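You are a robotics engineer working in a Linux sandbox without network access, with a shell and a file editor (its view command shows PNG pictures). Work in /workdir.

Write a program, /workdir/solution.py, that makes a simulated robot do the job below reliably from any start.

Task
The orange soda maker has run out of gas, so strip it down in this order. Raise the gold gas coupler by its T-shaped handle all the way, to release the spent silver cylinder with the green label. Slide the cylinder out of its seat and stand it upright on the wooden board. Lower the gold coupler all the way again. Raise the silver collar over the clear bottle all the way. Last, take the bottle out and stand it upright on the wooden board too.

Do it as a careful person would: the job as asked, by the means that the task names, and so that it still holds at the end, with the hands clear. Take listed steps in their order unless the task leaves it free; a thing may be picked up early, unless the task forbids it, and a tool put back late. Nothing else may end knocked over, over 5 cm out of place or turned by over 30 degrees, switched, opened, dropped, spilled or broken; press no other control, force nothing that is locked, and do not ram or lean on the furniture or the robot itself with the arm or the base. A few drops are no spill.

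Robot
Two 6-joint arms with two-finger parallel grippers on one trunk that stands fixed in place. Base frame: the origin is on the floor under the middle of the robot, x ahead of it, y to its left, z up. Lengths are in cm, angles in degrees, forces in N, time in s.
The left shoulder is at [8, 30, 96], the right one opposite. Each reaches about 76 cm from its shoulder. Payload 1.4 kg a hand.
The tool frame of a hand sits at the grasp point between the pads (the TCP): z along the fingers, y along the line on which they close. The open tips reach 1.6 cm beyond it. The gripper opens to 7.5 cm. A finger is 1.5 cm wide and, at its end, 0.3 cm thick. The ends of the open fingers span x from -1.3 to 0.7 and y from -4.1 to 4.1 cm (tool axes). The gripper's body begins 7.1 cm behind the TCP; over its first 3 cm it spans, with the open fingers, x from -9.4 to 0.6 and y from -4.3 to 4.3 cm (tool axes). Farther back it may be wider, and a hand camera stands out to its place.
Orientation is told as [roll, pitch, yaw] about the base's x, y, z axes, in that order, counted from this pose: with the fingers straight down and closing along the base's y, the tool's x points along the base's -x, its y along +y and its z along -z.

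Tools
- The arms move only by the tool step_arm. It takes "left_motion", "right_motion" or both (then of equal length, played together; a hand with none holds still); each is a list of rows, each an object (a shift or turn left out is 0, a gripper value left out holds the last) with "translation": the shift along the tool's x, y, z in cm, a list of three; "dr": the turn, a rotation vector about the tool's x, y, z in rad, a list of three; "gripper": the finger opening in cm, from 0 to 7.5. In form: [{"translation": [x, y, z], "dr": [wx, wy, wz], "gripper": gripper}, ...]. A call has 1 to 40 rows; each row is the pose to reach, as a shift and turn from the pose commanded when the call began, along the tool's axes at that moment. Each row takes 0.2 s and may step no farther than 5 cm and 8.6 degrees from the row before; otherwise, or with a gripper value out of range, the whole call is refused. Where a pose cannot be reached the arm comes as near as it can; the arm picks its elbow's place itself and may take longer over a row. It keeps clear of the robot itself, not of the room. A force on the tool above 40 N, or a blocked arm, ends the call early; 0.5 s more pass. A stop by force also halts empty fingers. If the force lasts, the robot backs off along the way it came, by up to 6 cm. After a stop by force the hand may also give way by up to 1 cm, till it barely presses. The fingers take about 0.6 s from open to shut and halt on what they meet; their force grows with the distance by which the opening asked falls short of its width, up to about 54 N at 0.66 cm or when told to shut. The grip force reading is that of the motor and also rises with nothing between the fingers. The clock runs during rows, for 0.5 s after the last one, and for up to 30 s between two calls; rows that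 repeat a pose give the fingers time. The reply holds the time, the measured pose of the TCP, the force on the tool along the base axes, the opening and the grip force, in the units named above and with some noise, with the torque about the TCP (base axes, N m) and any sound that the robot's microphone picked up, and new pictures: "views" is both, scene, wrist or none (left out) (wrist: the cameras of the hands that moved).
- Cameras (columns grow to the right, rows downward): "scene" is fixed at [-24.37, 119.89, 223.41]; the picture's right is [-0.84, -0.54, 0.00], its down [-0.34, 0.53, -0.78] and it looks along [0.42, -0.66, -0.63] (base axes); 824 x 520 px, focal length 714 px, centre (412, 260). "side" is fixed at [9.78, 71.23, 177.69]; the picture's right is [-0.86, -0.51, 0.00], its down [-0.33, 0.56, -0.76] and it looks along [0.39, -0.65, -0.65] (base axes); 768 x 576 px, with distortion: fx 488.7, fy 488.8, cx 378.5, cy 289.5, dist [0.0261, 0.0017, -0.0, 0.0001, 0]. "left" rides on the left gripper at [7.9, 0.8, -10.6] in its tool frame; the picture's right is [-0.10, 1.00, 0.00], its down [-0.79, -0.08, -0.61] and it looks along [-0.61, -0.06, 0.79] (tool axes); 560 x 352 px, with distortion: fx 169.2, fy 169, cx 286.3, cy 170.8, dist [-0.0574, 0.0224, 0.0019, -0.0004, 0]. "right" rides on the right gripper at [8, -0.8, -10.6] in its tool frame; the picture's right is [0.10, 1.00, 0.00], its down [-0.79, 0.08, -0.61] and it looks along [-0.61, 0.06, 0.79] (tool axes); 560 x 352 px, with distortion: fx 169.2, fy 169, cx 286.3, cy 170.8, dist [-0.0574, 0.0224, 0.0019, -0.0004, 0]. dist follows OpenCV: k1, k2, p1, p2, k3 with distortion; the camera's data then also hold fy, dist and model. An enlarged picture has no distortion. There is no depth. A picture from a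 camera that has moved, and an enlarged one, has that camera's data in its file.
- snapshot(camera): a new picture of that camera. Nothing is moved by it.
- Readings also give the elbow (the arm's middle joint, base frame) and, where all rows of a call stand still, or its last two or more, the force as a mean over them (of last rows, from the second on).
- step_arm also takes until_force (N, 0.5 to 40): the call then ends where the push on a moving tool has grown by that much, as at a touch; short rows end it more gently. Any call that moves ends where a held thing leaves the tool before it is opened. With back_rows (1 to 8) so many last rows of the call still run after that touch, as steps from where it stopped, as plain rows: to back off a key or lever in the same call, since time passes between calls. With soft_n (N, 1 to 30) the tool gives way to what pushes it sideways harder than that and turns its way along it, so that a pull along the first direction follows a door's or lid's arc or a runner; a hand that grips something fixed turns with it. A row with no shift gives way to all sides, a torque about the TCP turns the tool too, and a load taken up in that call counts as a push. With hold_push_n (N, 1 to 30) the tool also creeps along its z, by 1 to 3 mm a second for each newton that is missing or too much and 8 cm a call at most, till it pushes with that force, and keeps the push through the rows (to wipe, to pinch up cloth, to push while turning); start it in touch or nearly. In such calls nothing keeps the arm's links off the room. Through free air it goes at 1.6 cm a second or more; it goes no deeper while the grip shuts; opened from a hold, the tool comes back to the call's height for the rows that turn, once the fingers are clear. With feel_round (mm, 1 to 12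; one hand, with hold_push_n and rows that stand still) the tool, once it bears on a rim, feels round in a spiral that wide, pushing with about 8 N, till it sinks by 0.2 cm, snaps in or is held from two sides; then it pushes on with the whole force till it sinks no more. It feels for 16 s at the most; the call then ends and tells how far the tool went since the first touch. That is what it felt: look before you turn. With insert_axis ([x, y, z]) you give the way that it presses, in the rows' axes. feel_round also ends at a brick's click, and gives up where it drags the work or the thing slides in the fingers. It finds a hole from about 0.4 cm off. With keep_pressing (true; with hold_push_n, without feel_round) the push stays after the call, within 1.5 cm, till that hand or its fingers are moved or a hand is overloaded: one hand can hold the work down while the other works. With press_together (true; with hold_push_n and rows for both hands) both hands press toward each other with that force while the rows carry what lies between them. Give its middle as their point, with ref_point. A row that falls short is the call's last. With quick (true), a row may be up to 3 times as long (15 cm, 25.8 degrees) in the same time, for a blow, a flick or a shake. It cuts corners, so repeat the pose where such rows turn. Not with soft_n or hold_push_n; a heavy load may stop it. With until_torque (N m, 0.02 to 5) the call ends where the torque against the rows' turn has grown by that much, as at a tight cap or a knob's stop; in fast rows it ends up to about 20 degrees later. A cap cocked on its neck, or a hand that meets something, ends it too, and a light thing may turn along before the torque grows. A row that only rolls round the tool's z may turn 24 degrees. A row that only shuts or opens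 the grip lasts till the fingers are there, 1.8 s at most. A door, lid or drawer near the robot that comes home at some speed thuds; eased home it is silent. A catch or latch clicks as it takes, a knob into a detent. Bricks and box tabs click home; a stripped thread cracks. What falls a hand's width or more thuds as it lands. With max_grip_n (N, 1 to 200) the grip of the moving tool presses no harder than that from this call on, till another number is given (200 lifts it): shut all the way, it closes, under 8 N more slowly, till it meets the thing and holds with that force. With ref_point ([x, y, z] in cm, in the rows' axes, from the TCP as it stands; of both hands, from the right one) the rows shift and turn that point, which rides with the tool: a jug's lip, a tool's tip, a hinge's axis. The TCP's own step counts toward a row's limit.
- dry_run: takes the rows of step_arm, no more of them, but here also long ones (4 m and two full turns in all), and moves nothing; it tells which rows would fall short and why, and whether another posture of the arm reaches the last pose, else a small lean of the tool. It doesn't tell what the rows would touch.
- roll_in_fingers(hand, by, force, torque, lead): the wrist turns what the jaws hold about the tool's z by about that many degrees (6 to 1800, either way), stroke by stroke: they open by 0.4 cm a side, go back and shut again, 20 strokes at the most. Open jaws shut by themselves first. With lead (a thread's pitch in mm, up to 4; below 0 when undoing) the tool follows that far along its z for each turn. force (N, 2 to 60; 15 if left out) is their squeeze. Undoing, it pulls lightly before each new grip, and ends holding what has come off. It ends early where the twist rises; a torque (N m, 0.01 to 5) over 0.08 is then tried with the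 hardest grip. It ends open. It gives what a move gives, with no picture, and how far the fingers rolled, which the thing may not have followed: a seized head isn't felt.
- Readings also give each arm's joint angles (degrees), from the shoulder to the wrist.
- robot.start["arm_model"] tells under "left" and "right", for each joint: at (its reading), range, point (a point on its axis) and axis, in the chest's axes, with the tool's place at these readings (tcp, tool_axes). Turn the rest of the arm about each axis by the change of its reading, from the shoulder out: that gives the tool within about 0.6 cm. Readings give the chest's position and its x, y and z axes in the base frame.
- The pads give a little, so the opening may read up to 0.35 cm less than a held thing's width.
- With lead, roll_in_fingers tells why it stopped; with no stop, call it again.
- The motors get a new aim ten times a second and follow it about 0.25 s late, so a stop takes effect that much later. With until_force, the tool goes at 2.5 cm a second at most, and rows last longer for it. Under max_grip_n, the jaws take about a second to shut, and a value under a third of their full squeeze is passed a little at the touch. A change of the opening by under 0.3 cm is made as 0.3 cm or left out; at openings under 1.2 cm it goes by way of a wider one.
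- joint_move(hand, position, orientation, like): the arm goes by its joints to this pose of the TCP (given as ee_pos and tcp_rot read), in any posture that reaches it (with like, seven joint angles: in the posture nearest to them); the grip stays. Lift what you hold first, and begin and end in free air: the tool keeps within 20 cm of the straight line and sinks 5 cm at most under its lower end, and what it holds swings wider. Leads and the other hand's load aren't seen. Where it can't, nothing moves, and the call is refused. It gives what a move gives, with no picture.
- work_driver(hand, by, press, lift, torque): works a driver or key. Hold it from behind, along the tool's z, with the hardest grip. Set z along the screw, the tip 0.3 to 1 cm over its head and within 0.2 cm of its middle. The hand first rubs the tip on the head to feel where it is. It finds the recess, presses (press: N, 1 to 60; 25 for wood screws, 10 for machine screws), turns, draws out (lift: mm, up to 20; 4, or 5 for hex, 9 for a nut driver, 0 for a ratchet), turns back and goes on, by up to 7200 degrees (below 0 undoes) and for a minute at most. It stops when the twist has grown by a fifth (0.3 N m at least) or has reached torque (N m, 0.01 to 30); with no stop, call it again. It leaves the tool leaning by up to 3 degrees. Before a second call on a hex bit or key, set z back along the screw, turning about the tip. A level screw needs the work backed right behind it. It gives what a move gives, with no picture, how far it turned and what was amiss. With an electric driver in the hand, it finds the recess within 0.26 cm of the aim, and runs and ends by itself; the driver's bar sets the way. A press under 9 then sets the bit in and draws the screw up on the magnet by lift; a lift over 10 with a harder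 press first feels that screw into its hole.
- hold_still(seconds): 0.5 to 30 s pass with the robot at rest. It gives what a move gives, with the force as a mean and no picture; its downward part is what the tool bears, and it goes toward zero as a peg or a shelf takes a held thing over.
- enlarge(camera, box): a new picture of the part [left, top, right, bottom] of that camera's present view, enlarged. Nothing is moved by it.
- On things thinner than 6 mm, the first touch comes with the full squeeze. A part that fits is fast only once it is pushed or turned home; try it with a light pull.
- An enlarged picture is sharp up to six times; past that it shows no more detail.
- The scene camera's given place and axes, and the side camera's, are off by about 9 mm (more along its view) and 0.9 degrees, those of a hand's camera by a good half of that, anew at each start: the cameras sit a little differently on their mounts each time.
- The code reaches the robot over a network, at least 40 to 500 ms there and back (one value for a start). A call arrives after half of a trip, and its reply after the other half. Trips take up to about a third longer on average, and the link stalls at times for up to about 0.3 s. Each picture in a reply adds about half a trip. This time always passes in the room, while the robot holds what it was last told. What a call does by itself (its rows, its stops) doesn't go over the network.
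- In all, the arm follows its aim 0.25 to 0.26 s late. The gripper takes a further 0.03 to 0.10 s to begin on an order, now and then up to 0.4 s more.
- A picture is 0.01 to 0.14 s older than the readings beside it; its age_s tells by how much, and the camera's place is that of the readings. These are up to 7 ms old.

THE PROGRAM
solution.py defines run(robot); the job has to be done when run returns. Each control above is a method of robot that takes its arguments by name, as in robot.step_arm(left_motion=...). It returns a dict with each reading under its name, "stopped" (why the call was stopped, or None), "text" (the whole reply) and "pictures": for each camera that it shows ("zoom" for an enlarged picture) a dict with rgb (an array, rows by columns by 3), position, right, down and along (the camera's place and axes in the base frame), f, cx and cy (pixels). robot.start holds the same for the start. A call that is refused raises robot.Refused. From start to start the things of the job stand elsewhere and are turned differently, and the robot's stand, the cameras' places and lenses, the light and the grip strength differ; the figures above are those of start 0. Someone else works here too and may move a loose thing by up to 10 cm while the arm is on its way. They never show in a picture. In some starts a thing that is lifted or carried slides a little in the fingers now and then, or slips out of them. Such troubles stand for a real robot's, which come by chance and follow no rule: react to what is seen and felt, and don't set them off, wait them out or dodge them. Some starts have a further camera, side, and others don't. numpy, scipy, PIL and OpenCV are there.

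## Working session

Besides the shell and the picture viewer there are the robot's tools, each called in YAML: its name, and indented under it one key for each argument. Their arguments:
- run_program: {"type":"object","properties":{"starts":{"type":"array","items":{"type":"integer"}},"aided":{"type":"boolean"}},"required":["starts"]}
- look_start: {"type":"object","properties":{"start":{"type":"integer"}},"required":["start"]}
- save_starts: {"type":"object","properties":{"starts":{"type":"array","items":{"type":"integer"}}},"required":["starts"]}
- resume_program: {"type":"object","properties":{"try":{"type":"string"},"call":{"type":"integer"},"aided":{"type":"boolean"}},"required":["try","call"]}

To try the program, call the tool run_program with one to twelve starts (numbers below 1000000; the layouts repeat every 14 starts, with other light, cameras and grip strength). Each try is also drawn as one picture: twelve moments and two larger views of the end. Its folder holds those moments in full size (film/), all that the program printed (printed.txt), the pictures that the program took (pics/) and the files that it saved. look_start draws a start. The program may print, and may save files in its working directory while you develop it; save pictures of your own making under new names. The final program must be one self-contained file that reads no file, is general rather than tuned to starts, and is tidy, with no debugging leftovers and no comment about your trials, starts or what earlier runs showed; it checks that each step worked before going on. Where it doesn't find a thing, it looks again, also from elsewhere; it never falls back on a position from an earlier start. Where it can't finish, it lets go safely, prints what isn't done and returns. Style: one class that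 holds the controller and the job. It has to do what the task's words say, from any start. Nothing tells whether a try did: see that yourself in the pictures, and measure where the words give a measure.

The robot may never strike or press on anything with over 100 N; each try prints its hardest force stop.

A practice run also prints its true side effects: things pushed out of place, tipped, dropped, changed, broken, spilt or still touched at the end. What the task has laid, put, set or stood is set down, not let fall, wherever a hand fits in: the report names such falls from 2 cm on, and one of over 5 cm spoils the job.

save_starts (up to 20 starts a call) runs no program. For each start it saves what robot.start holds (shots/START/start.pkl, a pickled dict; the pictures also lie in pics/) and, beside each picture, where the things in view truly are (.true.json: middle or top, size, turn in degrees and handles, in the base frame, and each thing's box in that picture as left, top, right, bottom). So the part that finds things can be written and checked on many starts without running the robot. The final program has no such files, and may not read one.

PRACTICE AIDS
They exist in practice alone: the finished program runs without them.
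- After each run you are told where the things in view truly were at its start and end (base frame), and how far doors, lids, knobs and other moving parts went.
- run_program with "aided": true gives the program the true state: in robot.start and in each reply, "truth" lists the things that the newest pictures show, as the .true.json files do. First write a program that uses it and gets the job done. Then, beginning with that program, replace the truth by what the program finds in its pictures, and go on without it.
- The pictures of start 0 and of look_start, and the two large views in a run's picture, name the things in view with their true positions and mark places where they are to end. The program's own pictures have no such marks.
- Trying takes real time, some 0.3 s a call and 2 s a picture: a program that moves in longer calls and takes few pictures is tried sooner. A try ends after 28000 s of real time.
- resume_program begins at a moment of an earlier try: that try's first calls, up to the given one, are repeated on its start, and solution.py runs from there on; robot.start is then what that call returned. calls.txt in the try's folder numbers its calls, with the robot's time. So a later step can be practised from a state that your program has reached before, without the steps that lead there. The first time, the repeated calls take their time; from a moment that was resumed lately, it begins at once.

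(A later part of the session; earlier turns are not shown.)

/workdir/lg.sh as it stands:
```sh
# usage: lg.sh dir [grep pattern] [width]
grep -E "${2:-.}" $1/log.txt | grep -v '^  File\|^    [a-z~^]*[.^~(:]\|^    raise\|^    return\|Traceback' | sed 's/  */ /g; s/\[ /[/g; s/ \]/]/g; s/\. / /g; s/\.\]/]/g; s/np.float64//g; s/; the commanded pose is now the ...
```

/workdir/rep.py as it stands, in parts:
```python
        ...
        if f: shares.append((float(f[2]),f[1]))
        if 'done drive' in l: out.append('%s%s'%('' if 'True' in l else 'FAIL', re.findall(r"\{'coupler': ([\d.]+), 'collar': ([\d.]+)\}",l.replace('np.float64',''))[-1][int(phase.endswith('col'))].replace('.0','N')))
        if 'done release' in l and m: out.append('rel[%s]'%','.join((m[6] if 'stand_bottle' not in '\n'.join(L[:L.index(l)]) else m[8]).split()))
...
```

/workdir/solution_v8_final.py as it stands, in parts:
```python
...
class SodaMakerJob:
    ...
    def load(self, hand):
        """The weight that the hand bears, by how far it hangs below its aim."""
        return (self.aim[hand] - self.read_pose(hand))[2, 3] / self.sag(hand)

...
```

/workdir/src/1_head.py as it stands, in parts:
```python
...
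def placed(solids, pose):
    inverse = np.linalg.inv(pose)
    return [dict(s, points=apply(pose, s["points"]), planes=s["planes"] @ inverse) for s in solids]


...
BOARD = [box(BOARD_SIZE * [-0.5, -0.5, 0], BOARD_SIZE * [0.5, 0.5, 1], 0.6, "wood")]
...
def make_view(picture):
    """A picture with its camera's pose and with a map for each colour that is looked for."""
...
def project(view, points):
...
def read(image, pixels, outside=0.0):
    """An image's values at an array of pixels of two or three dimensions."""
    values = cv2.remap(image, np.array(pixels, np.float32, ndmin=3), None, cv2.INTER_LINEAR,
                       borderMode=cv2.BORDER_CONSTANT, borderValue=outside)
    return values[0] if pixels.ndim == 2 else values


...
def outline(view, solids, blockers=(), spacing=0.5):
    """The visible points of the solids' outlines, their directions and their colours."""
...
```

run_program:
  starts: [106,120,134,148]
  aided: true

```text
start 106: the program ran to its end; ended at 454 s after 203 calls; force stops 1, the hardest at 40 N; side effects: none; picture: runs/048_start106/film.png
truly, at the start (base frame, cm): gas coupler middle [60.7, -22.5, 121.3], slid to -0.0 (shut 0.0, open 5.2); gas cylinder middle [63.0, -22.5, 106.2], turned 180.0 degrees; wooden board middle [60.6, 20.7, 92.1], turned -90.0 degrees; soda maker collar middle [63.0, -6.6, 116.6], slid to 4.5 (shut 0.0, open 4.5); soda bottle middle [63.0, -7.8, 103.8], turned 180.0 degrees; milk jug middle [65.3, 47.1, 96.0], turned -80.0 degrees; dish cloth middle [58.2, -58.2, 91.1], its own corners [[48.8, -48.4, 91.1], [48.3, -67.1, 91.1], [67.1, -67.7, 91.1], [67.6, -49.1, 91.1]], 100% lying open; cutlery drawer middle [70.7, 18.0, 77.1], slid to 0.0 (shut 0.0, open 41.0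); soda maker middle [63.0, -14.0, 109.5], turned 180.0 degrees; candle drawer middle [70.4, -47.0, 76.9], slid to 0.0 (shut 0.0, open 41.0); ice drawer middle [73.0, -48.0, 95.5], slid to 0.0 (shut 0.0, open 14.0); ice button middle [67.5, -42.0, 113.0], slid to -0.0 (shut 0.0, open 0.2); wrapping drawer middle [70.7, 18.0, 61.2], slid to 0.0 (shut 0.0, open 41.0)
truly, at the end (base frame, cm): gas coupler middle [60.4, -21.3, 121.3], slid to -0.0 (shut 0.0, open 5.2); gas cylinder middle [66.5, 23.7, 106.8], turned -165.0 degrees; wooden board middle [60.6, 20.7, 92.1], turned -90.0 degrees; soda maker collar middle [63.6, -5.5, 121.1], slid to 0.04 (shut 0.0, open 4.5); soda bottle middle [57.2, 12.2, 104.4], turned 171.0 degrees
truly, parts that move: gas coupler slides from 0 (shut) to 52 (open) mm: -0 at the start, -0 to 52 on the way, -0 at the end; soda maker collar slides from 0 (shut) to 45 (open) mm: 45 at the start, -0 to 45 on the way, 0.4 at the end; cutlery drawer slides from 0 (shut) to 410 (open) mm: 0 at the start, 0 to 0 on the way, 0 at the end; candle drawer slides from 0 (shut) to 410 (open) mm: 0 at the start, 0 to 0 on the way, 0 at the end; ice drawer slides from 0 (shut) to 140 (open) mm: 0 at the start, 0 to 0 on the way, 0 at the end; ice button slides from 0 (shut) to 2 (open) mm: -0 at the start, -0 to -0 on the way, -0 at the end; wrapping drawer slides from 0 (shut) to 410 (open) mm: 0 at the start, 0 to 0 on the way, 0 at the end; fizz button slides from 0 (shut) to 2 (open) mm: -0 at the start, -0 to -0 on the way, -0 at the end
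The soda maker is stripped down.

start 120: the program ran to its end; ended at 380 s after 200 calls; force stops 1, the hardest at 40 N; side effects: none; picture: runs/048_start120/film.png
truly, at the start (base frame, cm): gas coupler middle [60.7, -22.5, 121.3], slid to -0.0 (shut 0.0, open 5.2); gas cylinder middle [63.0, -22.5, 106.2], turned 180.0 degrees; wooden board middle [60.6, 20.7, 92.1], turned -90.0 degrees; soda maker collar middle [63.0, -6.6, 116.6], slid to 4.5 (shut 0.0, open 4.5); soda bottle middle [63.0, -7.8, 103.8], turned 180.0 degrees; milk jug middle [65.3, 47.1, 96.0], turned -80.0 degrees; dish cloth middle [58.2, -58.2, 91.1], its own corners [[48.8, -48.4, 91.1], [48.3, -67.1, 91.1], [67.1, -67.7, 91.1], [67.6, -49.1, 91.1]], 100% lying open; cutlery drawer middle [70.7, 18.0, 77.1], slid to 0.0 (shut 0.0, open 41.0); soda maker middle [63.0, -14.0, 109.5], turned 180.0 degrees; candle drawer middle [70.4, -47.0, 76.9], slid to 0.0 (shut 0.0, open 41.0); ice drawer middle [73.0, -48.0, 95.5], slid to 0.0 (shut 0.0, open 14.0); ice button middle [67.5, -42.0, 113.0], slid to -0.0 (shut 0.0, open 0.2); wrapping drawer middle [70.7, 18.0, 61.2], slid to 0.0 (shut 0.0, open 41.0)
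truly, at the end (base frame, cm): gas coupler middle [60.7, -21.6, 121.3], slid to -0.0 (shut 0.0, open 5.2); gas cylinder middle [66.2, 24.5, 106.8], turned -156.0 degrees; wooden board middle [60.6, 20.7, 92.1], turned -90.0 degrees; soda maker collar middle [63.4, -5.7, 121.1], slid to 0.01 (shut 0.0, open 4.5); soda bottle middle [57.6, 12.0, 104.4], turned 171.0 degrees
truly, parts that move: gas coupler slides from 0 (shut) to 52 (open) mm: -0 at the start, -0 to 52 on the way, -0 at the end; soda maker collar slides from 0 (shut) to 45 (open) mm: 45 at the start, 0 to 45 on the way, 0.1 at the end; cutlery drawer slides from 0 (shut) to 410 (open) mm: 0 at the start, 0 to 0 on the way, 0 at the end; candle drawer slides from 0 (shut) to 410 (open) mm: 0 at the start, 0 to 0 on the way, 0 at the end; ice drawer slides from 0 (shut) to 140 (open) mm: 0 at the start, 0 to 0 on the way, 0 at the end; ice button slides from 0 (shut) to 2 (open) mm: -0 at the start, -0 to -0 on the way, -0 at the end; wrapping drawer slides from 0 (shut) to 410 (open) mm: 0 at the start, 0 to 0 on the way, 0 at the end; fizz button slides from 0 (shut) to 2 (open) mm: -0 at the start, -0 to -0 on the way, -0 at the end
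The soda maker is stripped down.

start 134: the program ran to its end; ended at 387 s after 201 calls; force stops 0; side effects: none; picture: runs/048_start134/film.png
truly, at the start (base frame, cm): gas coupler middle [60.7, -22.5, 121.3], slid to -0.0 (shut 0.0, open 5.2); gas cylinder middle [63.0, -22.5, 106.2], turned 180.0 degrees; wooden board middle [60.6, 20.7, 92.1], turned -90.0 degrees; soda maker collar middle [63.0, -6.6, 116.6], slid to 4.5 (shut 0.0, open 4.5); soda bottle middle [63.0, -7.8, 103.8], turned 180.0 degrees; milk jug middle [65.3, 47.1, 96.0], turned -80.0 degrees; dish cloth middle [58.2, -58.2, 91.1], its own corners [[48.8, -48.4, 91.1], [48.3, -67.1, 91.1], [67.1, -67.7, 91.1], [67.6, -49.1, 91.1]], 100% lying open; cutlery drawer middle [70.7, 18.0, 77.1], slid to 0.0 (shut 0.0, open 41.0); soda maker middle [63.0, -14.0, 109.5], turned 180.0 degrees; candle drawer middle [70.4, -47.0, 76.9], slid to 0.0 (shut 0.0, open 41.0); ice drawer middle [73.0, -48.0, 95.5], slid to 0.0 (shut 0.0, open 14.0); ice button middle [67.5, -42.0, 113.0], slid to -0.0 (shut 0.0, open 0.2); wrapping drawer middle [70.7, 18.0, 61.2], slid to 0.0 (shut 0.0, open 41.0)
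truly, at the end (base frame, cm): gas coupler middle [61.0, -21.8, 121.3], slid to -0.0 (shut 0.0, open 5.2); gas cylinder middle [66.5, 24.2, 106.8], turned -167.0 degrees; wooden board middle [60.6, 20.7, 92.1], turned -90.0 degrees; soda maker collar middle [65.4, -6.3, 121.1], slid to 0.04 (shut 0.0, open 4.5); soda bottle middle [59.6, 11.0, 104.4], turned 171.0 degrees
truly, parts that move: gas coupler slides from 0 (shut) to 52 (open) mm: -0 at the start, -0 to 52 on the way, -0 at the end; soda maker collar slides from 0 (shut) to 45 (open) mm: 45 at the start, -0 to 45 on the way, 0.4 at the end; cutlery drawer slides from 0 (shut) to 410 (open) mm: 0 at the start, 0 to 0 on the way, 0 at the end; candle drawer slides from 0 (shut) to 410 (open) mm: 0 at the start, 0 to 0 on the way, 0 at the end; ice drawer slides from 0 (shut) to 140 (open) mm: 0 at the start, 0 to 0 on the way, 0 at the end; ice button slides from 0 (shut) to 2 (open) mm: -0 at the start, -0 to -0 on the way, -0 at the end; wrapping drawer slides from 0 (shut) to 410 (open) mm: 0 at the start, 0 to 0 on the way, 0 at the end; fizz button slides from 0 (shut) to 2 (open) mm: -0 at the start, -0 to -0 on the way, -0 at the end
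The soda maker is stripped down.

start 148: the program ran to its end; ended at 664 s after 286 calls; force stops 1, the hardest at 40 N; side effects: none; picture: runs/048_start148/film.png
truly, at the start (base frame, cm): gas coupler middle [60.7, -22.5, 121.3], slid to -0.0 (shut 0.0, open 5.2); gas cylinder middle [63.0, -22.5, 106.2], turned 180.0 degrees; wooden board middle [60.6, 20.7, 92.1], turned -90.0 degrees; soda maker collar middle [63.0, -6.6, 116.6], slid to 4.5 (shut 0.0, open 4.5); soda bottle middle [63.0, -7.8, 103.8], turned 180.0 degrees; milk jug middle [65.3, 47.1, 96.0], turned -80.0 degrees; dish cloth middle [58.2, -58.2, 91.1], its own corners [[48.8, -48.4, 91.1], [48.3, -67.1, 91.1], [67.1, -67.7, 91.1], [67.6, -49.1, 91.1]], 100% lying open; cutlery drawer middle [70.7, 18.0, 77.1], slid to 0.0 (shut 0.0, open 41.0); soda maker middle [63.0, -14.0, 109.5], turned 180.0 degrees; candle drawer middle [70.4, -47.0, 76.9], slid to 0.0 (shut 0.0, open 41.0); ice drawer middle [73.0, -48.0, 95.5], slid to 0.0 (shut 0.0, open 14.0); ice button middle [67.5, -42.0, 113.0], slid to -0.0 (shut 0.0, open 0.2); wrapping drawer middle [70.7, 18.0, 61.2], slid to 0.0 (shut 0.0, open 41.0)
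truly, at the end (base frame, cm): gas coupler middle [60.6, -22.0, 121.3], slid to -0.0 (shut 0.0, open 5.2); gas cylinder middle [66.3, 25.0, 106.8], turned -74.0 degrees; wooden board middle [60.6, 20.7, 92.1], turned -90.0 degrees; soda maker collar middle [62.8, -6.1, 121.1], slid to 0.04 (shut 0.0, open 4.5); soda bottle middle [56.3, 11.4, 104.5], turned 170.0 degrees
truly, parts that move: gas coupler slides from 0 (shut) to 52 (open) mm: -0 at the start, -0 to 52 on the way, -0 at the end; soda maker collar slides from 0 (shut) to 45 (open) mm: 45 at the start, -0 to 45 on the way, 0.4 at the end; cutlery drawer slides from 0 (shut) to 410 (open) mm: 0 at the start, 0 to 0 on the way, 0 at the end; candle drawer slides from 0 (shut) to 410 (open) mm: 0 at the start, 0 to 0 on the way, 0 at the end; ice drawer slides from 0 (shut) to 140 (open) mm: 0 at the start, 0 to 0 on the way, 0 at the end; ice button slides from 0 (shut) to 2 (open) mm: -0 at the start, -0 to -0 on the way, -0 at the end; wrapping drawer slides from 0 (shut) to 410 (open) mm: 0 at the start, 0 to 0 on the way, 0 at the end; fizz button slides from 0 (shut) to 2 (open) mm: -0 at the start, -0 to -0 on the way, -0 at the end
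Setback: a place lies beyond the left hand's reach
Setback: a place lies beyond the left hand's reach
Setback: a place lies beyond the left hand's reach
Setback: a place lies beyond the left hand's reach
The soda maker is stripped down.
```

```bash
cd /workdir && python3 rep.py runs/048*; echo; awk '/>> drive left collar/{f=1} f{print} /done drive/{if(f) exit}' runs/048_start106/log.txt | sed 's/  */ /g; s/\[ /[/g; s/ \]/]/g; s/\. / /g; s/\.\]/]/g; s/np.float64//g; s/; the commanded pose is now the measured one//; s/ cyl\[.*//' | cut -c1-260
```

```text
048_start106 2camR 24N w12.7/2.1 rel[-11.4,6.7,-0.] rel[-2.2,38.4,2.2] 24N 27N w12.7/2.8 rel[-7.3,24.8,2.2] | moved [0.2 1.1] yaw -3 | low ['196:0.54', '137:0.56', '173:0.56'] | touch ['grasp:col@16:0.4']
048_start120 2camO 24N w12.7/2.1 rel[-11.3,6.9,-0.] rel[-0.2,39.1,2.2] 24N cyl q0.67 e0.4 21N w12.7/2.3 rel[-6.5,25.,2.2] | moved [0.2 0.8] yaw -2 | low ['193:0.51', '021:0.56', '050:0.56'] | touch []
048_start134 2camR 21N w12.4/2.1 rel[-11.5,6.5,-0.] rel[-3.8,38.3,2.2] 21N 21N w12.4/2.5 rel[-7.8,23.8,2.2] | moved [1.4 0.4] yaw -7 | low ['144:0.48', '008:0.59', '011:0.59'] | touch ['grasp:col@15:0.4', 'grasp:col@19:1.4']
048_start148 2camO 24N w12.8/2.1 rel[-11.3,6.5,-0.] SETBACK(stand_cylinder a place lies beyond the left ha) SETBACK(stand_cylinder a place lies beyond the left ha) SETBACK(stand_cylinder a place lies beyond the left ha) SETBACK(stand_cylinder a place lies beyond the left ha) rel[-1.,39.7,2.2] 24N 21N w12.8/2.4 rel[-6.6,24.9,2.2] | moved [-0.1  0.5] yaw 0 | low ['216:0.51', '051:0.56', '279:0.57'] | touch []

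>> drive left collar 4.5 right @148
149 324s l n12 [0.2 13.3 25.3] [-52 1 90] lag [0.1 1.1 2.8] F[4 -3 -1] w1.20 | m[63.7 -14.4]t0 y-8 cp -0.0 col 4.46
149 324s r n12 [-3.1 -2.1 12.5] [0 -1 0] lag [-0.4 -1.1 -3.5] F[-4 -1 3] w5.28 | m[63.7 -14.4]t0 y-8 cp -0.0 col 4.46
150 327s l n11 [0.2 13.3 25.3] [-52 0 90] lag [0 1.1 2.9] F[7 -4 1] w1.16 | m[63.7 -14.4]t0 y-8 cp -0.0 col 4.46
150 327s r n11 [-3.1 -2 12.5] [0 -2 0] lag [-0.5 -1.1 -3.5] F[-2 0 4] w5.28 | m[63.7 -14.4]t0 y-8 cp -0.0 col 4.46
151 330s l n11 [0.2 13.3 25.3] [-51 1 90] lag [0 1.1 2.9] F[9 -3 1] w1.20 | m[63.7 -14.4]t0 y-8 cp -0.0 col 4.45
151 330s r n11 [-3.1 -2 12.5] [0 -2 0] lag [-0.5 -1.2 -3.5] F[0 1 1] w5.28 | m[63.7 -14.4]t0 y-8 cp -0.0 col 4.45
152 333s l n11 [0.2 13.4 25.3] [-51 0 90] lag [0.1 1 3] F[11 -6 0] w1.16 | m[63.6 -14.4]t0 y-7 cp -0.0 col 4.45
152 333s r n11 [-3.1 -2 12.5] [0 -2 0] lag [-0.5 -1.2 -3.5] F[-4 1 0] w5.28 | m[63.6 -14.4]t0 y-7 cp -0.0 col 4.45
153 338s l n19 [0.2 13.4 25.4] [-51 0 90] lag [0 0.9 2.9] F[1 -2 -3] w1.16 | m[63.7 -14.3]t0 y-7 cp -0.0 col 4.43
153 338s r n19 [-3.1 -1.9 12.5] [0 -2 0] lag [-0.5 -1.3 -3.6] F[-3 2 -1] w5.28 | m[63.7 -14.3]t0 y-7 cp -0.0 col 4.43
154 343s l n19 [0.2 13.5 26.1] [-51 1 90] lag [0.1 0.8 2.2] F[4 -1 2] w1.16 | m[63.7 -14.2]t0 y-7 cp -0.0 col 3.61
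154 343s r n19 [-3.1 -1.8 12.5] [0 -3 0] lag [-0.5 -1.4 -3.5] F[2 2 0] w5.28 | m[63.7 -14.2]t0 y-7 cp -0.0 col 3.61
155 348s l n19 [0.1 13.6 27.4] [-51 0 90] lag [0 0.8 1.7] F[-4 0 -1] w1.16 | m[63.7 -14.1]t0 y-7 cp -0.0 col 2.28
155 348s r n19 [-3.1 -1.7 12.5] [0 -3 0] lag [-0.5 -1.4 -3.6] F[2 4 1] w5.28 | m[63.7 -14.1]t0 y-7 cp -0.0 col 2.28
156 351s l n19 [-0.6 14.1 28.7] [-50 4 89] lag [0.6 0.3 1.6] F[-14 3 -10] w1.28 !! stopped in row 11 (left hand): the arm was blocked | m[63.4 -13.6]t1 y-6 cp -0.0 col 1.2
156 351s r n19 [-3.3 -1.3 12.6] [2 -6 1] lag [-0.3 -1.9 -3.6] F[-3 1 3] w5.28 !! stopped in row 11 (left hand): the arm was blocked | m[63.4 -13.6]t1 y-6 cp -0.0 col 1.2
157 354s l n20 [-1.2 14.3 29] [-50 4 89] lag [1.1 0 2.6] F[-13 3 -10] w1.28 !! stopped in row 12 (left hand): the arm was blocked | m[63.2 -13.3]t0 y-5 cp -0.0 col 0.88
157 354s r n20 [-3.5 -1.1 12.5] [3 -5 1] lag [-0.1 -2.1 -3.6] F[-7 1 4] w5.28 !! stopped in row 12 (left hand): the arm was blocked | m[63.2 -13.3]t0 y-5 cp -0.0 col 0.88
158 357s l n20 [-1.4 14.9 29.8] [-49 4 89] lag [1.2 -0.7 2.1] F[-18 6 -13] w1.32 !! stopped in row 11 (left hand): the arm was blocked | m[63.3 -12.6]t0 y-4 cp -0.0 col -0.0
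158 357s r n20 [-3.4 -0.5 12.5] [4 -6 1] lag [-0.3 -2.7 -3.5] F[-3 1 5] w5.28 !! stopped in row 11 (left hand): the arm was blocked | m[63.3 -12.6]t0 y-4 cp -0.0 col -0.0
159 360s l n20 [-1.9 14.6 30.2] [-50 5 89] lag [1.7 -0.4 2.5] F[-25 10 -17] w1.32 !! stopped in row 10 (left hand): the arm was blocked | m[62.9 -12.8]t1 y-3 cp -0.0 col -0.0
159 360s r n20 [-3.9 -0.7 12.6] [4 -6 2] lag [0.2 -2.6 -3.7] F[-9 -2 6] w5.28 !! stopped in row 10 (left hand): the arm was blocked | m[62.9 -12.8]t1 y-3 cp -0.0 col -0.0
160 362s l n20 [-0.7 15 30.2] [-50 5 88] lag [0.4 -0.7 3] F[-19 6 -10] w1.24 !! stopped in row 9 (left hand): the arm was blocked | m[63.8 -12.6]t2 y-4 cp -0.0 col 0.0
160 362s r n20 [-3.1 -0.4 12.9] [4 -6 1] lag [-0.6 -2.8 -3.9] F[-4 0 2] w5.28 !! stopped in row 9 (left hand): the arm was blocked | m[63.8 -12.6]t2 y-4 cp -0.0 col 0.0
161 365s l n28 [-0.8 14.8 30.1] [-50 4 88] lag [0.5 -0.4 3] F[-7 2 -7] w1.24 !! stopped in row 10 (left hand): the force on the tool passed its limit at 40 N (the readings are from after the stop) | m[63.9 -12.8]t1 y-3 cp -0.0 col -0.0
161 365s r n28 [-3 -0.6 12.8] [4 -5 1] lag [-0.7 -2.5 -3.8] F[-1 0 1] w5.28 !! stopped in row 10 (left hand): the force on the tool passed its limit at 40 N (the readings are from after the stop) | m[63.9 -12.8]t1 y-3 cp -0.0 col -0.0
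162 368s l n28 [-2.1 15 30] [-50 5 89] lag [1.8 -0.8 3] F[-24 9 -16] w1.28 !! stopped in row 11 (left hand): the arm was blocked | m[63 -12.5]t1 y-2 cp -0.0 col 0.0
162 368s r n28 [-3.7 -0.5 12.6] [5 -6 1] lag [0 -2.8 -3.6] F[-6 0 4] w5.28 !! stopped in row 11 (left hand): the arm was blocked | m[63 -12.5]t1 y-2 cp -0.0 col 0.0
163 370s l n1 [-1.2 14.5 30.2] [-51 4 89] lag [-0.9 0.6 -0.1] F[5 -1 3] w1.24 | m[63.6 -12.9]t2 y-3 cp -0.0 col 0.0
163 370s r n1 [-3.2 -0.7 12.8] [4 -6 1] lag [-0.4 0.3 -0.2] F[1 0 0] w5.28 | m[63.6 -12.9]t2 y-3 cp -0.0 col 0.0
164 371s l n1 [-1.1 14.6 30.2] [-51 4 89] lag [-0.9 0.6 0.3] F[-4 2 -5] w1.24 | m[63.6 -12.9]t2 y-3 cp -0.0 col 0.0
 done drive True {'coupler': 0.0, 'collar': (4.99)} {'coupler': 24.0, 'collar': 27.0} | m[63.6 -12.9]t2 y-3 cp -0.0 col 0.0
```

```bash
cd /workdir && sh lg.sh runs/048_start148 '>> (stand_|carry|pick|put_down|release|survey)|!!|thing|board|done (rel|put|pick|hop|weigh)' 220 | sed -n 1,120p
```

```text
>> survey @1
 board005_05 [-2.3 34.5] 90 q0.54 true [-2.4 34.7] 90 0.1s
 board005_06 [-2.4 34.8] 90 q0.77 true [-2.4 34.7] 90 0.1s
>> survey @52
 board054_16 [-6.2 34.7] 96 q0.55 true [-6.2 34.8] 96 0.2s
 board054_17 [-6.3 34.9] 96 q0.78 true [-6.2 34.8] 96 0.1s
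>> stand_cylinder @54
>> pick right cylinder 57.0 @57
 done pick [-0 -8.5 1.7] | m[63.1 -14.6]t0 y-6 cp 5.2 col 4.5 cyl[-0 -8.4 1.6]t0 bot[0 6.2 1.5]t0
 done hop [-11.2 -16.9 3.8] | m[63.1 -14.6]t0 y-6 cp 5.2 col 4.5 cyl[-10.6 -16.8 3.7]t2 bot[0 6.2 1.5]t0
 done hop [-11.5 -17 3.6] | m[63.1 -14.6]t0 y-6 cp 5.2 col 4.5 cyl[-10.6 -16.9 3.4]t3 bot[0 6.2 1.5]t0
 done hop [-11.1 -17.1 3.1] | m[63.1 -14.6]t0 y-6 cp 5.2 col 4.5 cyl[-10.6 -16.9 3.1]t1 bot[0 6.2 1.5]t0
 done weigh {'cylinder': 12.8, 'bottle': 2.1} [-11.1 -17.1 3.1] | m[63.1 -14.6]t0 y-6 cp 5.2 col 4.5 cyl[-10.6 -16.9 3.1]t1 bot[0 6.2 1.5]t0
>> carry right [-10.9 7 0] 65 @75
 done hop [-11.5 6.8 0.2] | m[63.1 -14.6]t0 y-6 cp 5.2 col 4.5 cyl[-11.5 6.6 -0]t0 bot[0 6.2 1.5]t0
>> release right @76
 done hop [-11.5 6.9 0.4] | m[63.1 -14.6]t0 y-6 cp 5.2 col 4.5 cyl[-11.5 6.6 -0]t0 bot[0 6.2 1.5]t0
 done release | m[63.1 -14.6]t0 y-6 cp 5.2 col 4.5 cyl[-11.3 6.5 -0]t0 bot[0 6.2 1.5]t0
>> survey @82
 board084_26 [-6.3 34.7] 97 q0.55 true [-6.2 34.8] 96 0.1s
 board084_27 [-6.3 35] 96 q0.72 true [-6.2 34.8] 96 0.2s
 thing084_29 cylinder at [-11.4 6.6 0] q0.79 true [-11.3 6.5 -0] 0.9s
>> stand_cylinder @84
>> pick left cylinder -60.9 @84
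 done pick [-11.4 6.7 0.1] | m[63.1 -14.6]t0 y-6 cp 5.2 col 4.5 cyl[-11.4 6.5 -0]t0 bot[0 6.2 1.5]t0
>> carry left [-0.8 40.4 2.2] -38.8 @94
 done hop [-1.9 40 2.3] | m[63.1 -14.6]t0 y-6 cp 5.2 col 4.5 cyl[-0.7 39.7 2.3]t2 bot[0 6.2 1.5]t0
 board097_33 [55.2 43] 102 q0.22 true [-6.2 34.8] 96 0.2s
 board097_34 [53.7 48.5] 96 q0.61 true [-6.2 34.8] 96 0.2s
>> carry left [48.1 45.1 2.2] -37.8 @97
!! setback in hop a place lies beyond the left hand's reach
!! setback in carry a place lies beyond the left hand's reach
!! setback in stand_cylinder a place lies beyond the left hand's reach
>> put_down left @97
>> carry left [-10.9 7 0] -39.9 @97
 done hop [-11.5 7.2 0.1] | m[63.1 -14.6]t0 y-6 cp 5.2 col 4.5 cyl[-11.3 7 0.1]t2 bot[0 6.2 1.5]t0
 done hop [-11.3 7.2 0.1] | m[63.1 -14.6]t0 y-6 cp 5.2 col 4.5 cyl[-11.2 6.9 0.1]t2 bot[0 6.2 1.5]t0
 done put_down [-11.3 7.2 0.1] | m[63.1 -14.6]t0 y-6 cp 5.2 col 4.5 cyl[-11.2 6.9 0.1]t2 bot[0 6.2 1.5]t0
>> survey @103
 board105_37 [-6.3 34.7] 97 q0.56 true [-6.2 34.8] 96 0.2s
 board105_38 [-6.3 35] 96 q0.71 true [-6.2 34.8] 96 0.2s
 thing105_40 cylinder at [-11.6 7 0] q0.77 true [-11.5 7.1 -0] 1.0s
>> stand_cylinder @105
>> pick left cylinder -60.9 @105
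 done pick [-11.5 7.3 0] | m[63.1 -14.6]t0 y-6 cp 5.2 col 4.5 cyl[-11.5 7.1 -0]t0 bot[0 6.2 1.5]t0
>> carry left [-0.8 40.4 2.2] -38.9 @114
 done hop [-1.9 40 2.2] | m[63.1 -14.6]t0 y-6 cp 5.2 col 4.5 cyl[-0.6 39.6 2.3]t3 bot[0 6.2 1.5]t0
 board117_44 [55.6 40.2] 102 q0.20 true [-6.2 34.8] 96 0.2s
 board117_45 [53.7 48.5] 96 q0.64 true [-6.2 34.8] 96 0.2s
>> carry left [48.1 45 2.2] -37.9 @117
!! setback in hop a place lies beyond the left hand's reach
!! setback in carry a place lies beyond the left hand's reach
!! setback in stand_cylinder a place lies beyond the left hand's reach
>> put_down left @117
>> carry left [-10.9 7 0] -39.5 @117
 done hop [-11.5 7.3 0.2] | m[63.1 -14.6]t0 y-6 cp 5.2 col 4.5 cyl[-11.5 7 0.1]t3 bot[0 6.2 1.5]t0
 done hop [-11.4 7.3 0.1] | m[63.1 -14.6]t0 y-6 cp 5.2 col 4.5 cyl[-11.4 7 0.1]t2 bot[0 6.2 1.5]t0
 done put_down [-11.4 7.3 0.1] | m[63.1 -14.6]t0 y-6 cp 5.2 col 4.5 cyl[-11.4 7 0.1]t2 bot[0 6.2 1.5]t0
>> survey @123
 board125_48 [-6.3 34.7] 97 q0.56 true [-6.2 34.8] 96 0.2s
 board125_49 [-6.3 35] 96 q0.72 true [-6.2 34.8] 96 0.2s
 thing125_51 cylinder at [-11.9 7.4 0] q0.78 true [-11.8 7.4 -0] 0.8s
>> stand_cylinder @125
>> pick left cylinder -60.5 @125
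 done pick [-11.5 7.5 0.6] | m[63.1 -14.6]t0 y-6 cp 5.2 col 4.5 cyl[-11.7 7.5 -0]t0 bot[0 6.2 1.5]t0
>> carry left [-0.8 40.4 2.2] -38.9 @135
 done hop [-1.6 40 2.7] | m[63.1 -14.6]t0 y-6 cp 5.2 col 4.5 cyl[-0.8 39.7 2.3]t1 bot[0 6.2 1.5]t0
 board138_55 [55.8 39.2] 102 q0.18 true [-6.2 34.8] 96 0.1s
 board138_56 [53.7 48.7] 96 q0.61 true [-6.2 34.8] 96 0.1s
>> carry left [48 45.3 2.2] -37.7 @138
!! setback in hop a place lies beyond the left hand's reach
!! setback in carry a place lies beyond the left hand's reach
!! setback in stand_cylinder a place lies beyond the left hand's reach
>> put_down left @138
>> carry left [-10.9 7 0] -39.7 @138
 done hop [-11.2 7.2 0.5] | m[63.1 -14.6]t0 y-6 cp 5.2 col 4.5 cyl[-11.5 7 0.1]t3 bot[0 6.2 1.5]t0
 done hop [-11.1 7.1 0.5] | m[63.1 -14.6]t0 y-6 cp 5.2 col 4.5 cyl[-11.5 6.9 0.1]t3 bot[0 6.2 1.5]t0
 done put_down [-11.1 7.1 0.5] | m[63.1 -14.6]t0 y-6 cp 5.2 col 4.5 cyl[-11.5 6.9 0.1]t3 bot[0 6.2 1.5]t0
>> survey @144
 board146_59 [-6.3 34.7] 97 q0.55 true [-6.2 34.8] 96 0.1s
 board146_60 [-6.3 35] 96 q0.71 true [-6.2 34.8] 96 0.1s
 thing146_62 cylinder at [-12.1 7.1 0] q0.78 true [-12 7.3 -0] 0.8s
>> stand_cylinder @146
>> pick left cylinder -60.9 @146
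 done pick [-12 7.4 0.3] | m[63.1 -14.6]t0 y-6 cp 5.2 col 4.5 cyl[-12 7.3 -0]t0 bot[0 6.2 1.5]t0
>> carry left [-0.8 40.4 2.2] -38.9 @155
 done hop [-1.8 40 2.5] | m[63.1 -14.6]t0 y-6 cp 5.2 col 4.5 cyl[-0.6 39.6 2.3]t2 bot[0 6.2 1.5]t0
 board158_66 [55.6 40.8] 102 q0.21 true [-6.2 34.8] 96 0.1s
 board158_67 [53.7 48.5] 96 q0.62 true [-6.2 34.8] 96 0.1s
>> carry left [48.1 45 2.2] -37.9 @158
!! setback in hop a place lies beyond the left hand's reach
!! setback in carry a place lies beyond the left hand's reach
!! setback in stand_cylinder a place lies beyond the left hand's reach
>> put_down left @158
>> carry left [-10.9 7 0] -39.5 @158
 done hop [-11.5 7.4 0.3] | m[63.1 -14.6]t0 y-6 cp 5.2 col 4.5 cyl[-11.5 6.9 0.1]t2 bot[0 6.2 1.5]t0
 done hop [-11.2 7.1 0.3] | m[63.1 -14.6]t0 y-6 cp 5.2 col 4.5 cyl[-11.4 6.8 0.1]t2 bot[0 6.2 1.5]t0
 done put_down [-11.2 7.1 0.3] | m[63.1 -14.6]t0 y-6 cp 5.2 col 4.5 cyl[-11.4 6.8 0.1]t2 bot[0 6.2 1.5]t0
>> survey @164
 board166_70 [-6.3 34.7] 97 q0.56 true [-6.2 34.8] 96 0.1s
 board166_71 [-6.3 35] 96 q0.73 true [-6.2 34.8] 96 0.1s
 thing166_73 cylinder at [-11.8 7.1 0] q0.77 true [-11.6 7.1 -0] 0.7s
>> stand_cylinder @166
>> pick left cylinder -60.8 @166
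 done pick [-11.5 7.3 0.2] | m[63.1 -14.6]t0 y-6 cp 5.2 col 4.5 cyl[-11.6 7.1 -0]t0 bot[0 6.2 1.5]t0
>> carry left [-0.8 40.4 2.2] -38.9 @175
 done hop [-1.7 40.1 2.9] | m[63.1 -14.6]t0 y-6 cp 5.2 col 4.5 cyl[-0.7 39.9 2.3]t2 bot[0 6.2 1.5]t0
 board178_77 [55.3 42.5] 102 q0.21 true [-6.2 34.8] 96 0.1s
 board178_78 [53.4 51.6] 96 q0.53 true [-6.2 34.8] 96 0.1s
>> release left @178
 done hop [-1.8 40.1 2.3] | m[63.1 -14.6]t0 y-6 cp 5.2 col 4.5 cyl[-0.9 39.9 2.2]t1 bot[0 6.2 1.5]t0
 done release | m[63.1 -14.6]t0 y-6 cp 5.2 col 4.5 cyl[-1 39.7 2.2]t0 bot[0 6.2 1.5]t0
>> survey @184
 board186_82 [-6.6 34.6] 97 q0.60 true [-6.2 34.8] 96 0.1s
 board186_83 [-6.4 34.9] 96 q0.72 true [-6.2 34.8] 96 0.1s
 thing186_85 cylinder at [-1.4 39.4 2.2] q0.74 true [-1 39.7 2.2] 0.8s
>> survey @208
 board210_92 [-6.4 34.5] 95 q0.61 true [-5.9 34.7] 95 0.2s
 board210_93 [-6.1 34.8] 95 q0.70 true [-5.9 34.7] 95 0.1s
 thing210_95 cylinder at [-0.9 39.4 2.2] q0.75 true [-0.6 39.5 2.2] 0.9s
```

```bash
cd /workdir && cat > showboard.py <<'E'
import sys,pickle,numpy as np,cv2
exec(open('src/1_head.py').read())
ims=[]
for f in sys.argv[2:]:
    d=pickle.load(open(f,'rb')); v=make_view(d['pic']); v['pose']=d['pose']
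    im=d['pic']['rgb'].copy()
    P=outline(v,placed(BOARD,d['board']))[0]
    for u,w in project(v,P): cv2.circle(im,(int(u),int(w)),1,(0,255,255),-1)
    ims.append(cv2.resize(im,(int(im.shape[1]*520/im.shape[0]),520)))
cv2.imwrite(sys.argv[1],np.hstack(ims)[:,:,::-1])
E
python3 showboard.py fb.png runs/048_start148/board097_34.pkl runs/048_start148/board084_27.pkl; sed -n 213,232p runs/047_start106/calls.txt | tr '\n' ';'; echo; sed -n 1,26p runs/048_start134/log.txt | grep -v '^   fit0\(0[1-5]\)' | sed 's/  */ /g; s/\[ /[/g; s/ \]/]/g; s/\. / /g; s/\.\]/]/g; s/ cp .*//' | cut -c1-200; sh lg.sh runs/048_start134 '^(1[0-9]|2[0-9]) ' 130
```

```text
213 476.5 s step_arm;214 479.3 s step_arm;215 482.2 s step_arm;216 485.3 s step_arm;217 488.3 s step_arm;218 489.4 s step_arm;219 490.5 s step_arm;220 491.9 s step_arm;221 494.3 s step_arm;222 495.6 s step_arm;223 498.1 s step_arm;224 504.2 s step_arm;225 505.4 s joint_move;226 509.2 s step_arm;227 510.6 s step_arm;228 511.6 s step_arm;229 518.4 s step_arm;230 519.6 s joint_move;231 520.0 s enlarge;232 520.8 s enlarge;
cameras ['scene', 'right', 'left', 'side'] [3 -58 164]
1 4s l n19 [13.1 63.6 101.8] [78 60 1] lag [-0.1 0.4 0.2] F[1 -5 -3] w7.49 | m[63 -14]t0 y0
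1 4s r n19 [13.1 -63.7 102] [-78 60 -1] lag [-0.1 -0.3 0] F[0 6 -5] w7.49 | m[63 -14]t0 y0
>> survey @1
>> find_machine side @1
>> search_machine @2
 machine [62.8 -14 90.8] [-0.3 0.1 -0.3] | m[63 -14]t0 y0
>> find_machine scene @3
>> search_machine @4
 machine [64.1 -16.1 91.6] [-1.3 -0.9 -0.4] | m[63 -14]t0 y0
 board005_05 [-2.4 34.4] 90 q0.53 true [-2.4 34.7] 90 0.2s
 board005_06 [-2.6 34.9] 90 q0.52 true [-2.4 34.7] 90 0.1s
>> move_slider coupler 5.2 @5
6 10s l n13 [-33.2 48.8 22.9] [-20 38 -1] lag [0.2 0.1 0.3] F[-1 1 -2] w7.49 | m[63 -14]t0 y0
7 14s l n13 [-21 15.5 20] [-28 25 1] lag [0.2 -0.5 0.3] F[-2 4 -1] w7.49 | m[63 -14]t0 y0
8 14s l n1 [-21 15.5 20] [-28 25 1] lag [0.2 -0.5 0.3] F[-2 4 -1] w7.49 | m[63 -14]t0 y0
 fit008_07 share 0.59 moved [2 -0.1 -1] [1.1 -1.2 -3.4] 0.3s
>> grasp left column @8
9 15s l n1 [-22.9 15.5 21.2] [-25 26 -1] lag [0.2 -0.4 0.2] F[0 2 -2] w7.20 | m[63 -14]t0 y0
10 17s l n7 [-14.8 0.2 14.7] [-10 20 0] lag [-0.1 -0.2 -0.3] F[-5 10 -4] w7.20 | m[63 -14]t0 y0
11 18s l n1 [-14.8 0.2 14.8] [-10 20 0] lag [-0.1 -0.2 -0.3] F[-4 7 -1] w7.20 | m[63 -14]t0 y0
 fit011_08 share 0.59 moved [0.8 0.6 2] [0.8 2.9 -2.5] 0.2s
10 17s l n7 [-14.8 0.2 14.7] [-10 20 0] lag [-0.1 -0.2 -0.3] F[-5 10 -4] w7.20 | m[63 -14]t0 y0 cp -0.0 col 4.5 cyl[0 -8.5 1.6]t0 
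11 18s l n1 [-14.8 0.2 14.8] [-10 20 0] lag [-0.1 -0.2 -0.3] F[-4 7 -1] w7.20 | m[63 -14]t0 y0 cp -0.0 col 4.5 cyl[0 -8.5 1.6]t0 b
12 20s l n3 [-8.3 -1 13] [-10 1 0] lag [0.1 -0.1 -0.1] F[-8 10 0] w7.20 | m[63 -14]t0 y0 cp -0.0 col 4.5 cyl[0 -8.5 1.6]t0 bot[0 6
13 21s l n1 [-8.3 -1 13.1] [-10 1 0] lag [0.1 -0.1 -0.1] F[-4 5 0] w7.20 | m[63 -14]t0 y0 cp -0.0 col 4.5 cyl[0 -8.5 1.6]t0 bot[0 
14 22s l n1 [-7.5 -1.2 13.5] [-10 -1 0] lag [0.3 0.1 -0.5] F[-7 8 -1] w7.20 | m[63 -14]t0 y0 cp -0.0 col 4.5 cyl[0 -8.5 1.6]t0 bot
15 23s l n5 [-3.4 -1.9 13.1] [-9 0 0] lag [0.6 0.2 -1.1] F[-7 5 0] w7.17 | m[63.3 -14.2]t0 y1 cp -0.0 col 4.5 cyl[0.2 -8.6 1.6]t0 
16 24s l n1 [-3.3 -2 13] [-9 -1 -1] lag [0.7 0.5 -1.6] F[4 -7 2] w7.17 | m[63.4 -14.3]t0 y1 cp -0.0 col 4.5 cyl[0.3 -8.5 1.6]t0 bo
17 25s l n1 [-3.2 -2 13] [-10 -1 0] lag [0.7 0.7 -2.2] F[3 -6 3] w7.17 | m[63.4 -14.3]t0 y2 cp -0.0 col 4.5 cyl[0.2 -8.5 1.6]t0 bo
18 26s l n1 [-3.2 -1.9 13] [-11 -1 -1] lag [0.7 0.9 -2.6] F[-4 1 2] w7.20 | m[63.4 -14.3]t0 y2 cp -0.0 col 4.5 cyl[0.2 -8.6 1.6]t0
19 27s l n1 [-2.5 -0.7 12.9] [-9 0 0] lag [0 -0.3 -2.6] F[-1 -2 3] w5.41 | m[64.7 -13.9]t0 y-7 cp -0.0 col 4.5 cyl[0.1 -8.4 1.6]t0
20 30s r n13 [-32.9 -21.3 23] [20 38 0] lag [0.2 0.1 0.2] F[0 -2 0] w7.49 | m[64.7 -13.9]t0 y-7 cp -0.0 col 4.5 cyl[0.1 -8.4 1.6]t
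21 32s r n5 [-20.8 -19 20.6] [28 24 -1] lag [0.1 0.1 -0.4] F[0 1 4] w7.49 | m[64.7 -13.9]t0 y-7 cp -0.0 col 4.5 cyl[0.1 -8.4 1.6]t
22 33s r n1 [-20.8 -18.9 20.5] [28 24 -1] lag [0.1 0 -0.4] F[1 0 1] w7.49 | m[64.7 -13.9]t0 y-7 cp -0.0 col 4.5 cyl[0.1 -8.4 1.6]t
23 34s r n1 [-20.6 -21.9 20.2] [33 24 -5] lag [0.1 -0 -0.4] F[-1 0 1] w3.58 | m[64.7 -13.9]t0 y-7 cp -0.0 col 4.5 cyl[0.1 -8.4 1.6
24 38s r n14 [-10.2 -17 29.3] [55 0 -89] lag [0.1 0.2 0.2] F[-3 1 0] w3.58 | m[64.7 -13.9]t0 y-7 cp -0.0 col 4.5 cyl[0.1 -8.4 1.6]
25 38s r n1 [-10.2 -17 29.4] [55 0 -89] lag [0.1 0.2 0.1] F[-3 0 -2] w3.58 | m[64.7 -13.9]t0 y-7 cp -0.0 col 4.5 cyl[0.1 -8.4 1.6]
26 40s r n2 [-7.4 -12.4 30] [55 0 -90] lag [0.3 0.1 -0.1] F[-7 0 -4] w3.58 | m[64.7 -13.9]t0 y-7 cp -0.0 col 4.5 cyl[0.1 -8.4 1.6]
27 41s r n1 [-7.5 -12.4 30] [56 0 -90] lag [0.3 0.1 -0.1] F[-5 0 -3] w3.58 | m[64.7 -13.9]t0 y-7 cp -0.0 col 4.5 cyl[0.1 -8.4 1.6]
28 42s r n1 [-6.8 -12 29.5] [55 0 -90] lag [0.2 0.1 0.2] F[-8 1 -4] w3.58 | m[64.7 -13.9]t0 y-7 cp -0.0 col 4.5 cyl[0.1 -8.4 1.6]t
29 43s r n5 [-4.5 -8.5 30.1] [55 0 -90] lag [0.3 0.1 -0.1] F[-4 0 -3] w3.58 | m[64.7 -13.9]t0 y-7 cp -0.0 col 4.5 cyl[0.1 -8.4 1.6
```

View /workdir/fb.png

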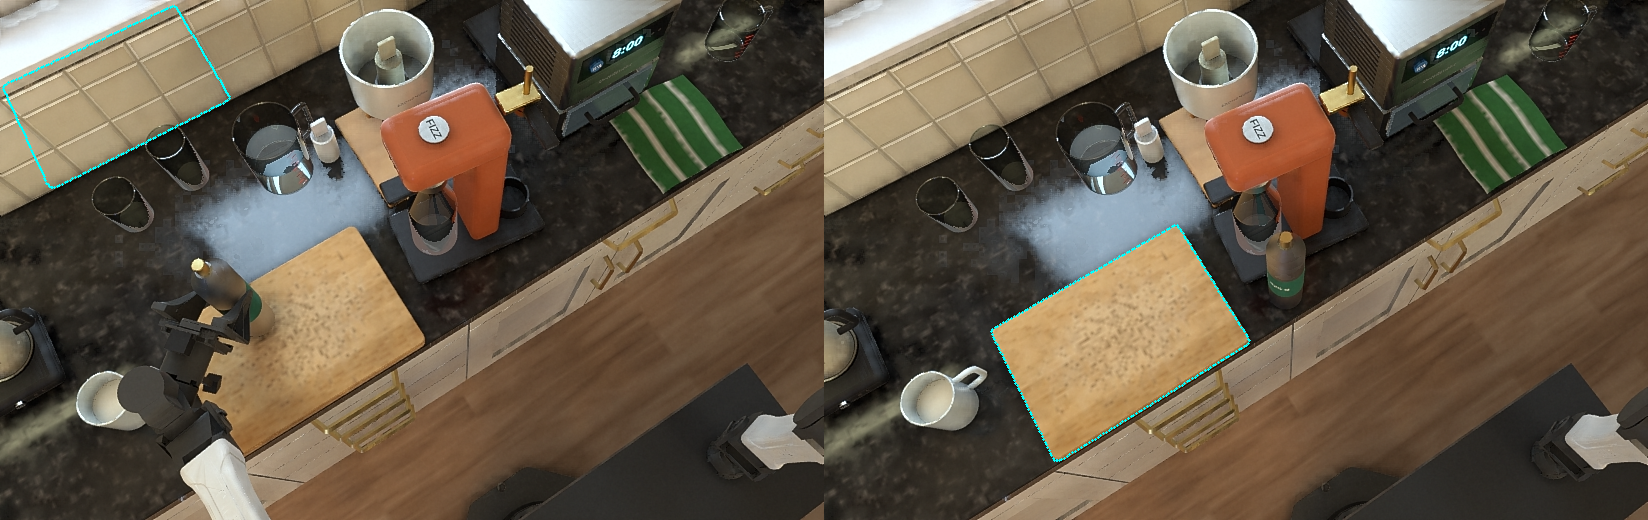

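```bash
cd /workdir && cat > solution.py <<'E'
def run(robot):
    print(' | '.join(l[:160] for l in robot.start["text"].split("\n") if not l.startswith(("chest", "truth")) and 'torque' not in l and 'elbow' not in l)[:900])
E
```

```text
(no output)
```

resume_program:
  try: "047_start106"
  call: 160
  aided: true

```text
start 106: the program ran to its end; ended at 358 s after 0 calls; force stops 0; side effects: soda maker is still touched; soda collar is still touched; picture: runs/049_start106/film.png
truly, at the start (base frame, cm): gas coupler middle [60.7, -22.5, 121.3], slid to -0.0 (shut 0.0, open 5.2); gas cylinder middle [63.0, -22.5, 106.2], turned 180.0 degrees; wooden board middle [60.6, 20.7, 92.1], turned -90.0 degrees; soda maker collar middle [63.0, -6.6, 116.6], slid to 4.5 (shut 0.0, open 4.5); soda bottle middle [63.0, -7.8, 103.8], turned 180.0 degrees; milk jug middle [65.3, 47.1, 96.0], turned -80.0 degrees; dish cloth middle [58.2, -58.2, 91.1], its own corners [[48.8, -48.4, 91.1], [48.3, -67.1, 91.1], [67.1, -67.7, 91.1], [67.6, -49.1, 91.1]], 100% lying open; cutlery drawer middle [70.7, 18.0, 77.1], slid to 0.0 (shut 0.0, open 41.0); soda maker middle [63.0, -14.0, 109.5], turned 180.0 degrees; candle drawer middle [70.4, -47.0, 76.9], slid to 0.0 (shut 0.0, open 41.0); ice drawer middle [73.0, -48.0, 95.5], slid to 0.0 (shut 0.0, open 14.0); ice button middle [67.5, -42.0, 113.0], slid to -0.0 (shut 0.0, open 0.2); wrapping drawer middle [70.7, 18.0, 61.2], slid to 0.0 (shut 0.0, open 41.0)
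truly, at the end (base frame, cm): gas coupler middle [61.2, -21.4, 121.3], slid to -0.0 (shut 0.0, open 5.2); gas cylinder middle [66.5, 23.8, 106.8], turned -170.0 degrees; wooden board middle [60.6, 20.7, 92.1], turned -90.0 degrees; soda maker collar middle [65.0, -5.7, 118.4], slid to 3.05 (shut 0.0, open 4.5); soda bottle middle [64.5, -6.6, 104.2], turned 175.0 degrees; soda maker middle [64.3, -13.0, 109.7], turned 174.0 degrees; fizz button middle [64.8, -8.3, 128.5], slid to -0.0 (shut 0.0, open 0.2); old filter cartridge middle [83.0, -13.0, 116.9], turned -90.0 degrees; water filter middle [83.5, -13.0, 106.0], turned -90.0 degrees; ice button middle [67.5, -42.0, 113.0], slid to -0.0 (shut 0.0, open 0.2); new filter cartridge middle [89.0, -0.5, 96.7], turned -90.0 degrees; water jug middle [90.6, 6.2, 98.5], turned -70.0 degrees; ice drawer middle [73.0, -48.0, 95.5], slid to 0.0 (shut 0.0, open 14.0); ice maker middle [84.0, -48.0, 104.5], turned -90.0 degrees; cutlery drawer middle [70.7, 18.0, 77.1], slid to 0.0 (shut 0.0, open 41.0); candle drawer middle [70.4, -47.0, 76.9], slid to 0.0 (shut 0.0, open 41.0)
truly, parts that move: gas coupler slides from 0 (shut) to 52 (open) mm: -0 at the start, -0 to 52 on the way, -0 at the end; soda maker collar slides from 0 (shut) to 45 (open) mm: 45 at the start, 30.5 to 45 on the way, 30.5 at the end; cutlery drawer slides from 0 (shut) to 410 (open) mm: 0 at the start, 0 to 0 on the way, 0 at the end; candle drawer slides from 0 (shut) to 410 (open) mm: 0 at the start, 0 to 0 on the way, 0 at the end; ice drawer slides from 0 (shut) to 140 (open) mm: 0 at the start, 0 to 0 on the way, 0 at the end; ice button slides from 0 (shut) to 2 (open) mm: -0 at the start, -0 to -0 on the way, -0 at the end; wrapping drawer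 slides from 0 (shut) to 410 (open) mm: 0 at the start, 0 to 0 on the way, 0 at the end; fizz button slides from 0 (shut) to 2 (open) mm: -0 at the start, -0 to -0 on the way, -0 at the end
time: 357.5 | left_ee_pos: [65.91, -0.11, 117.98] | left_tcp_rot: [84.4, 1.8, -152.9] | left_ft_force: [-12.3, 3.7, -7.9] | left_grip_width: 1.28 | left_finger_force: 58.0 | left_joint angles: [19.8, 41.0, 0.0, 52.4, 4.2, 47.2, -97.0] | right_ee_pos: [61.48, -14.67, 103.15] | right_tcp_rot: [158.7, -83.9, -163.5] | right_ft_force: [-2.3, 0.5, 2.6] | right_grip_width: 5.28 | right_finger_force: 58.9 | right_joint angles: [23.3, 26.9, 0.0, 111.9, -55.2, 118.0, -0.8] | left joints allow a turn about the tool's z of: [20.0, -50.0] | right joints allow a turn about the tool's z of: [110.0, -110.0] | stops so far: 5 | stopped in row 10 (left hand): the arm was blocked; the commanded pose is now the measured one
```

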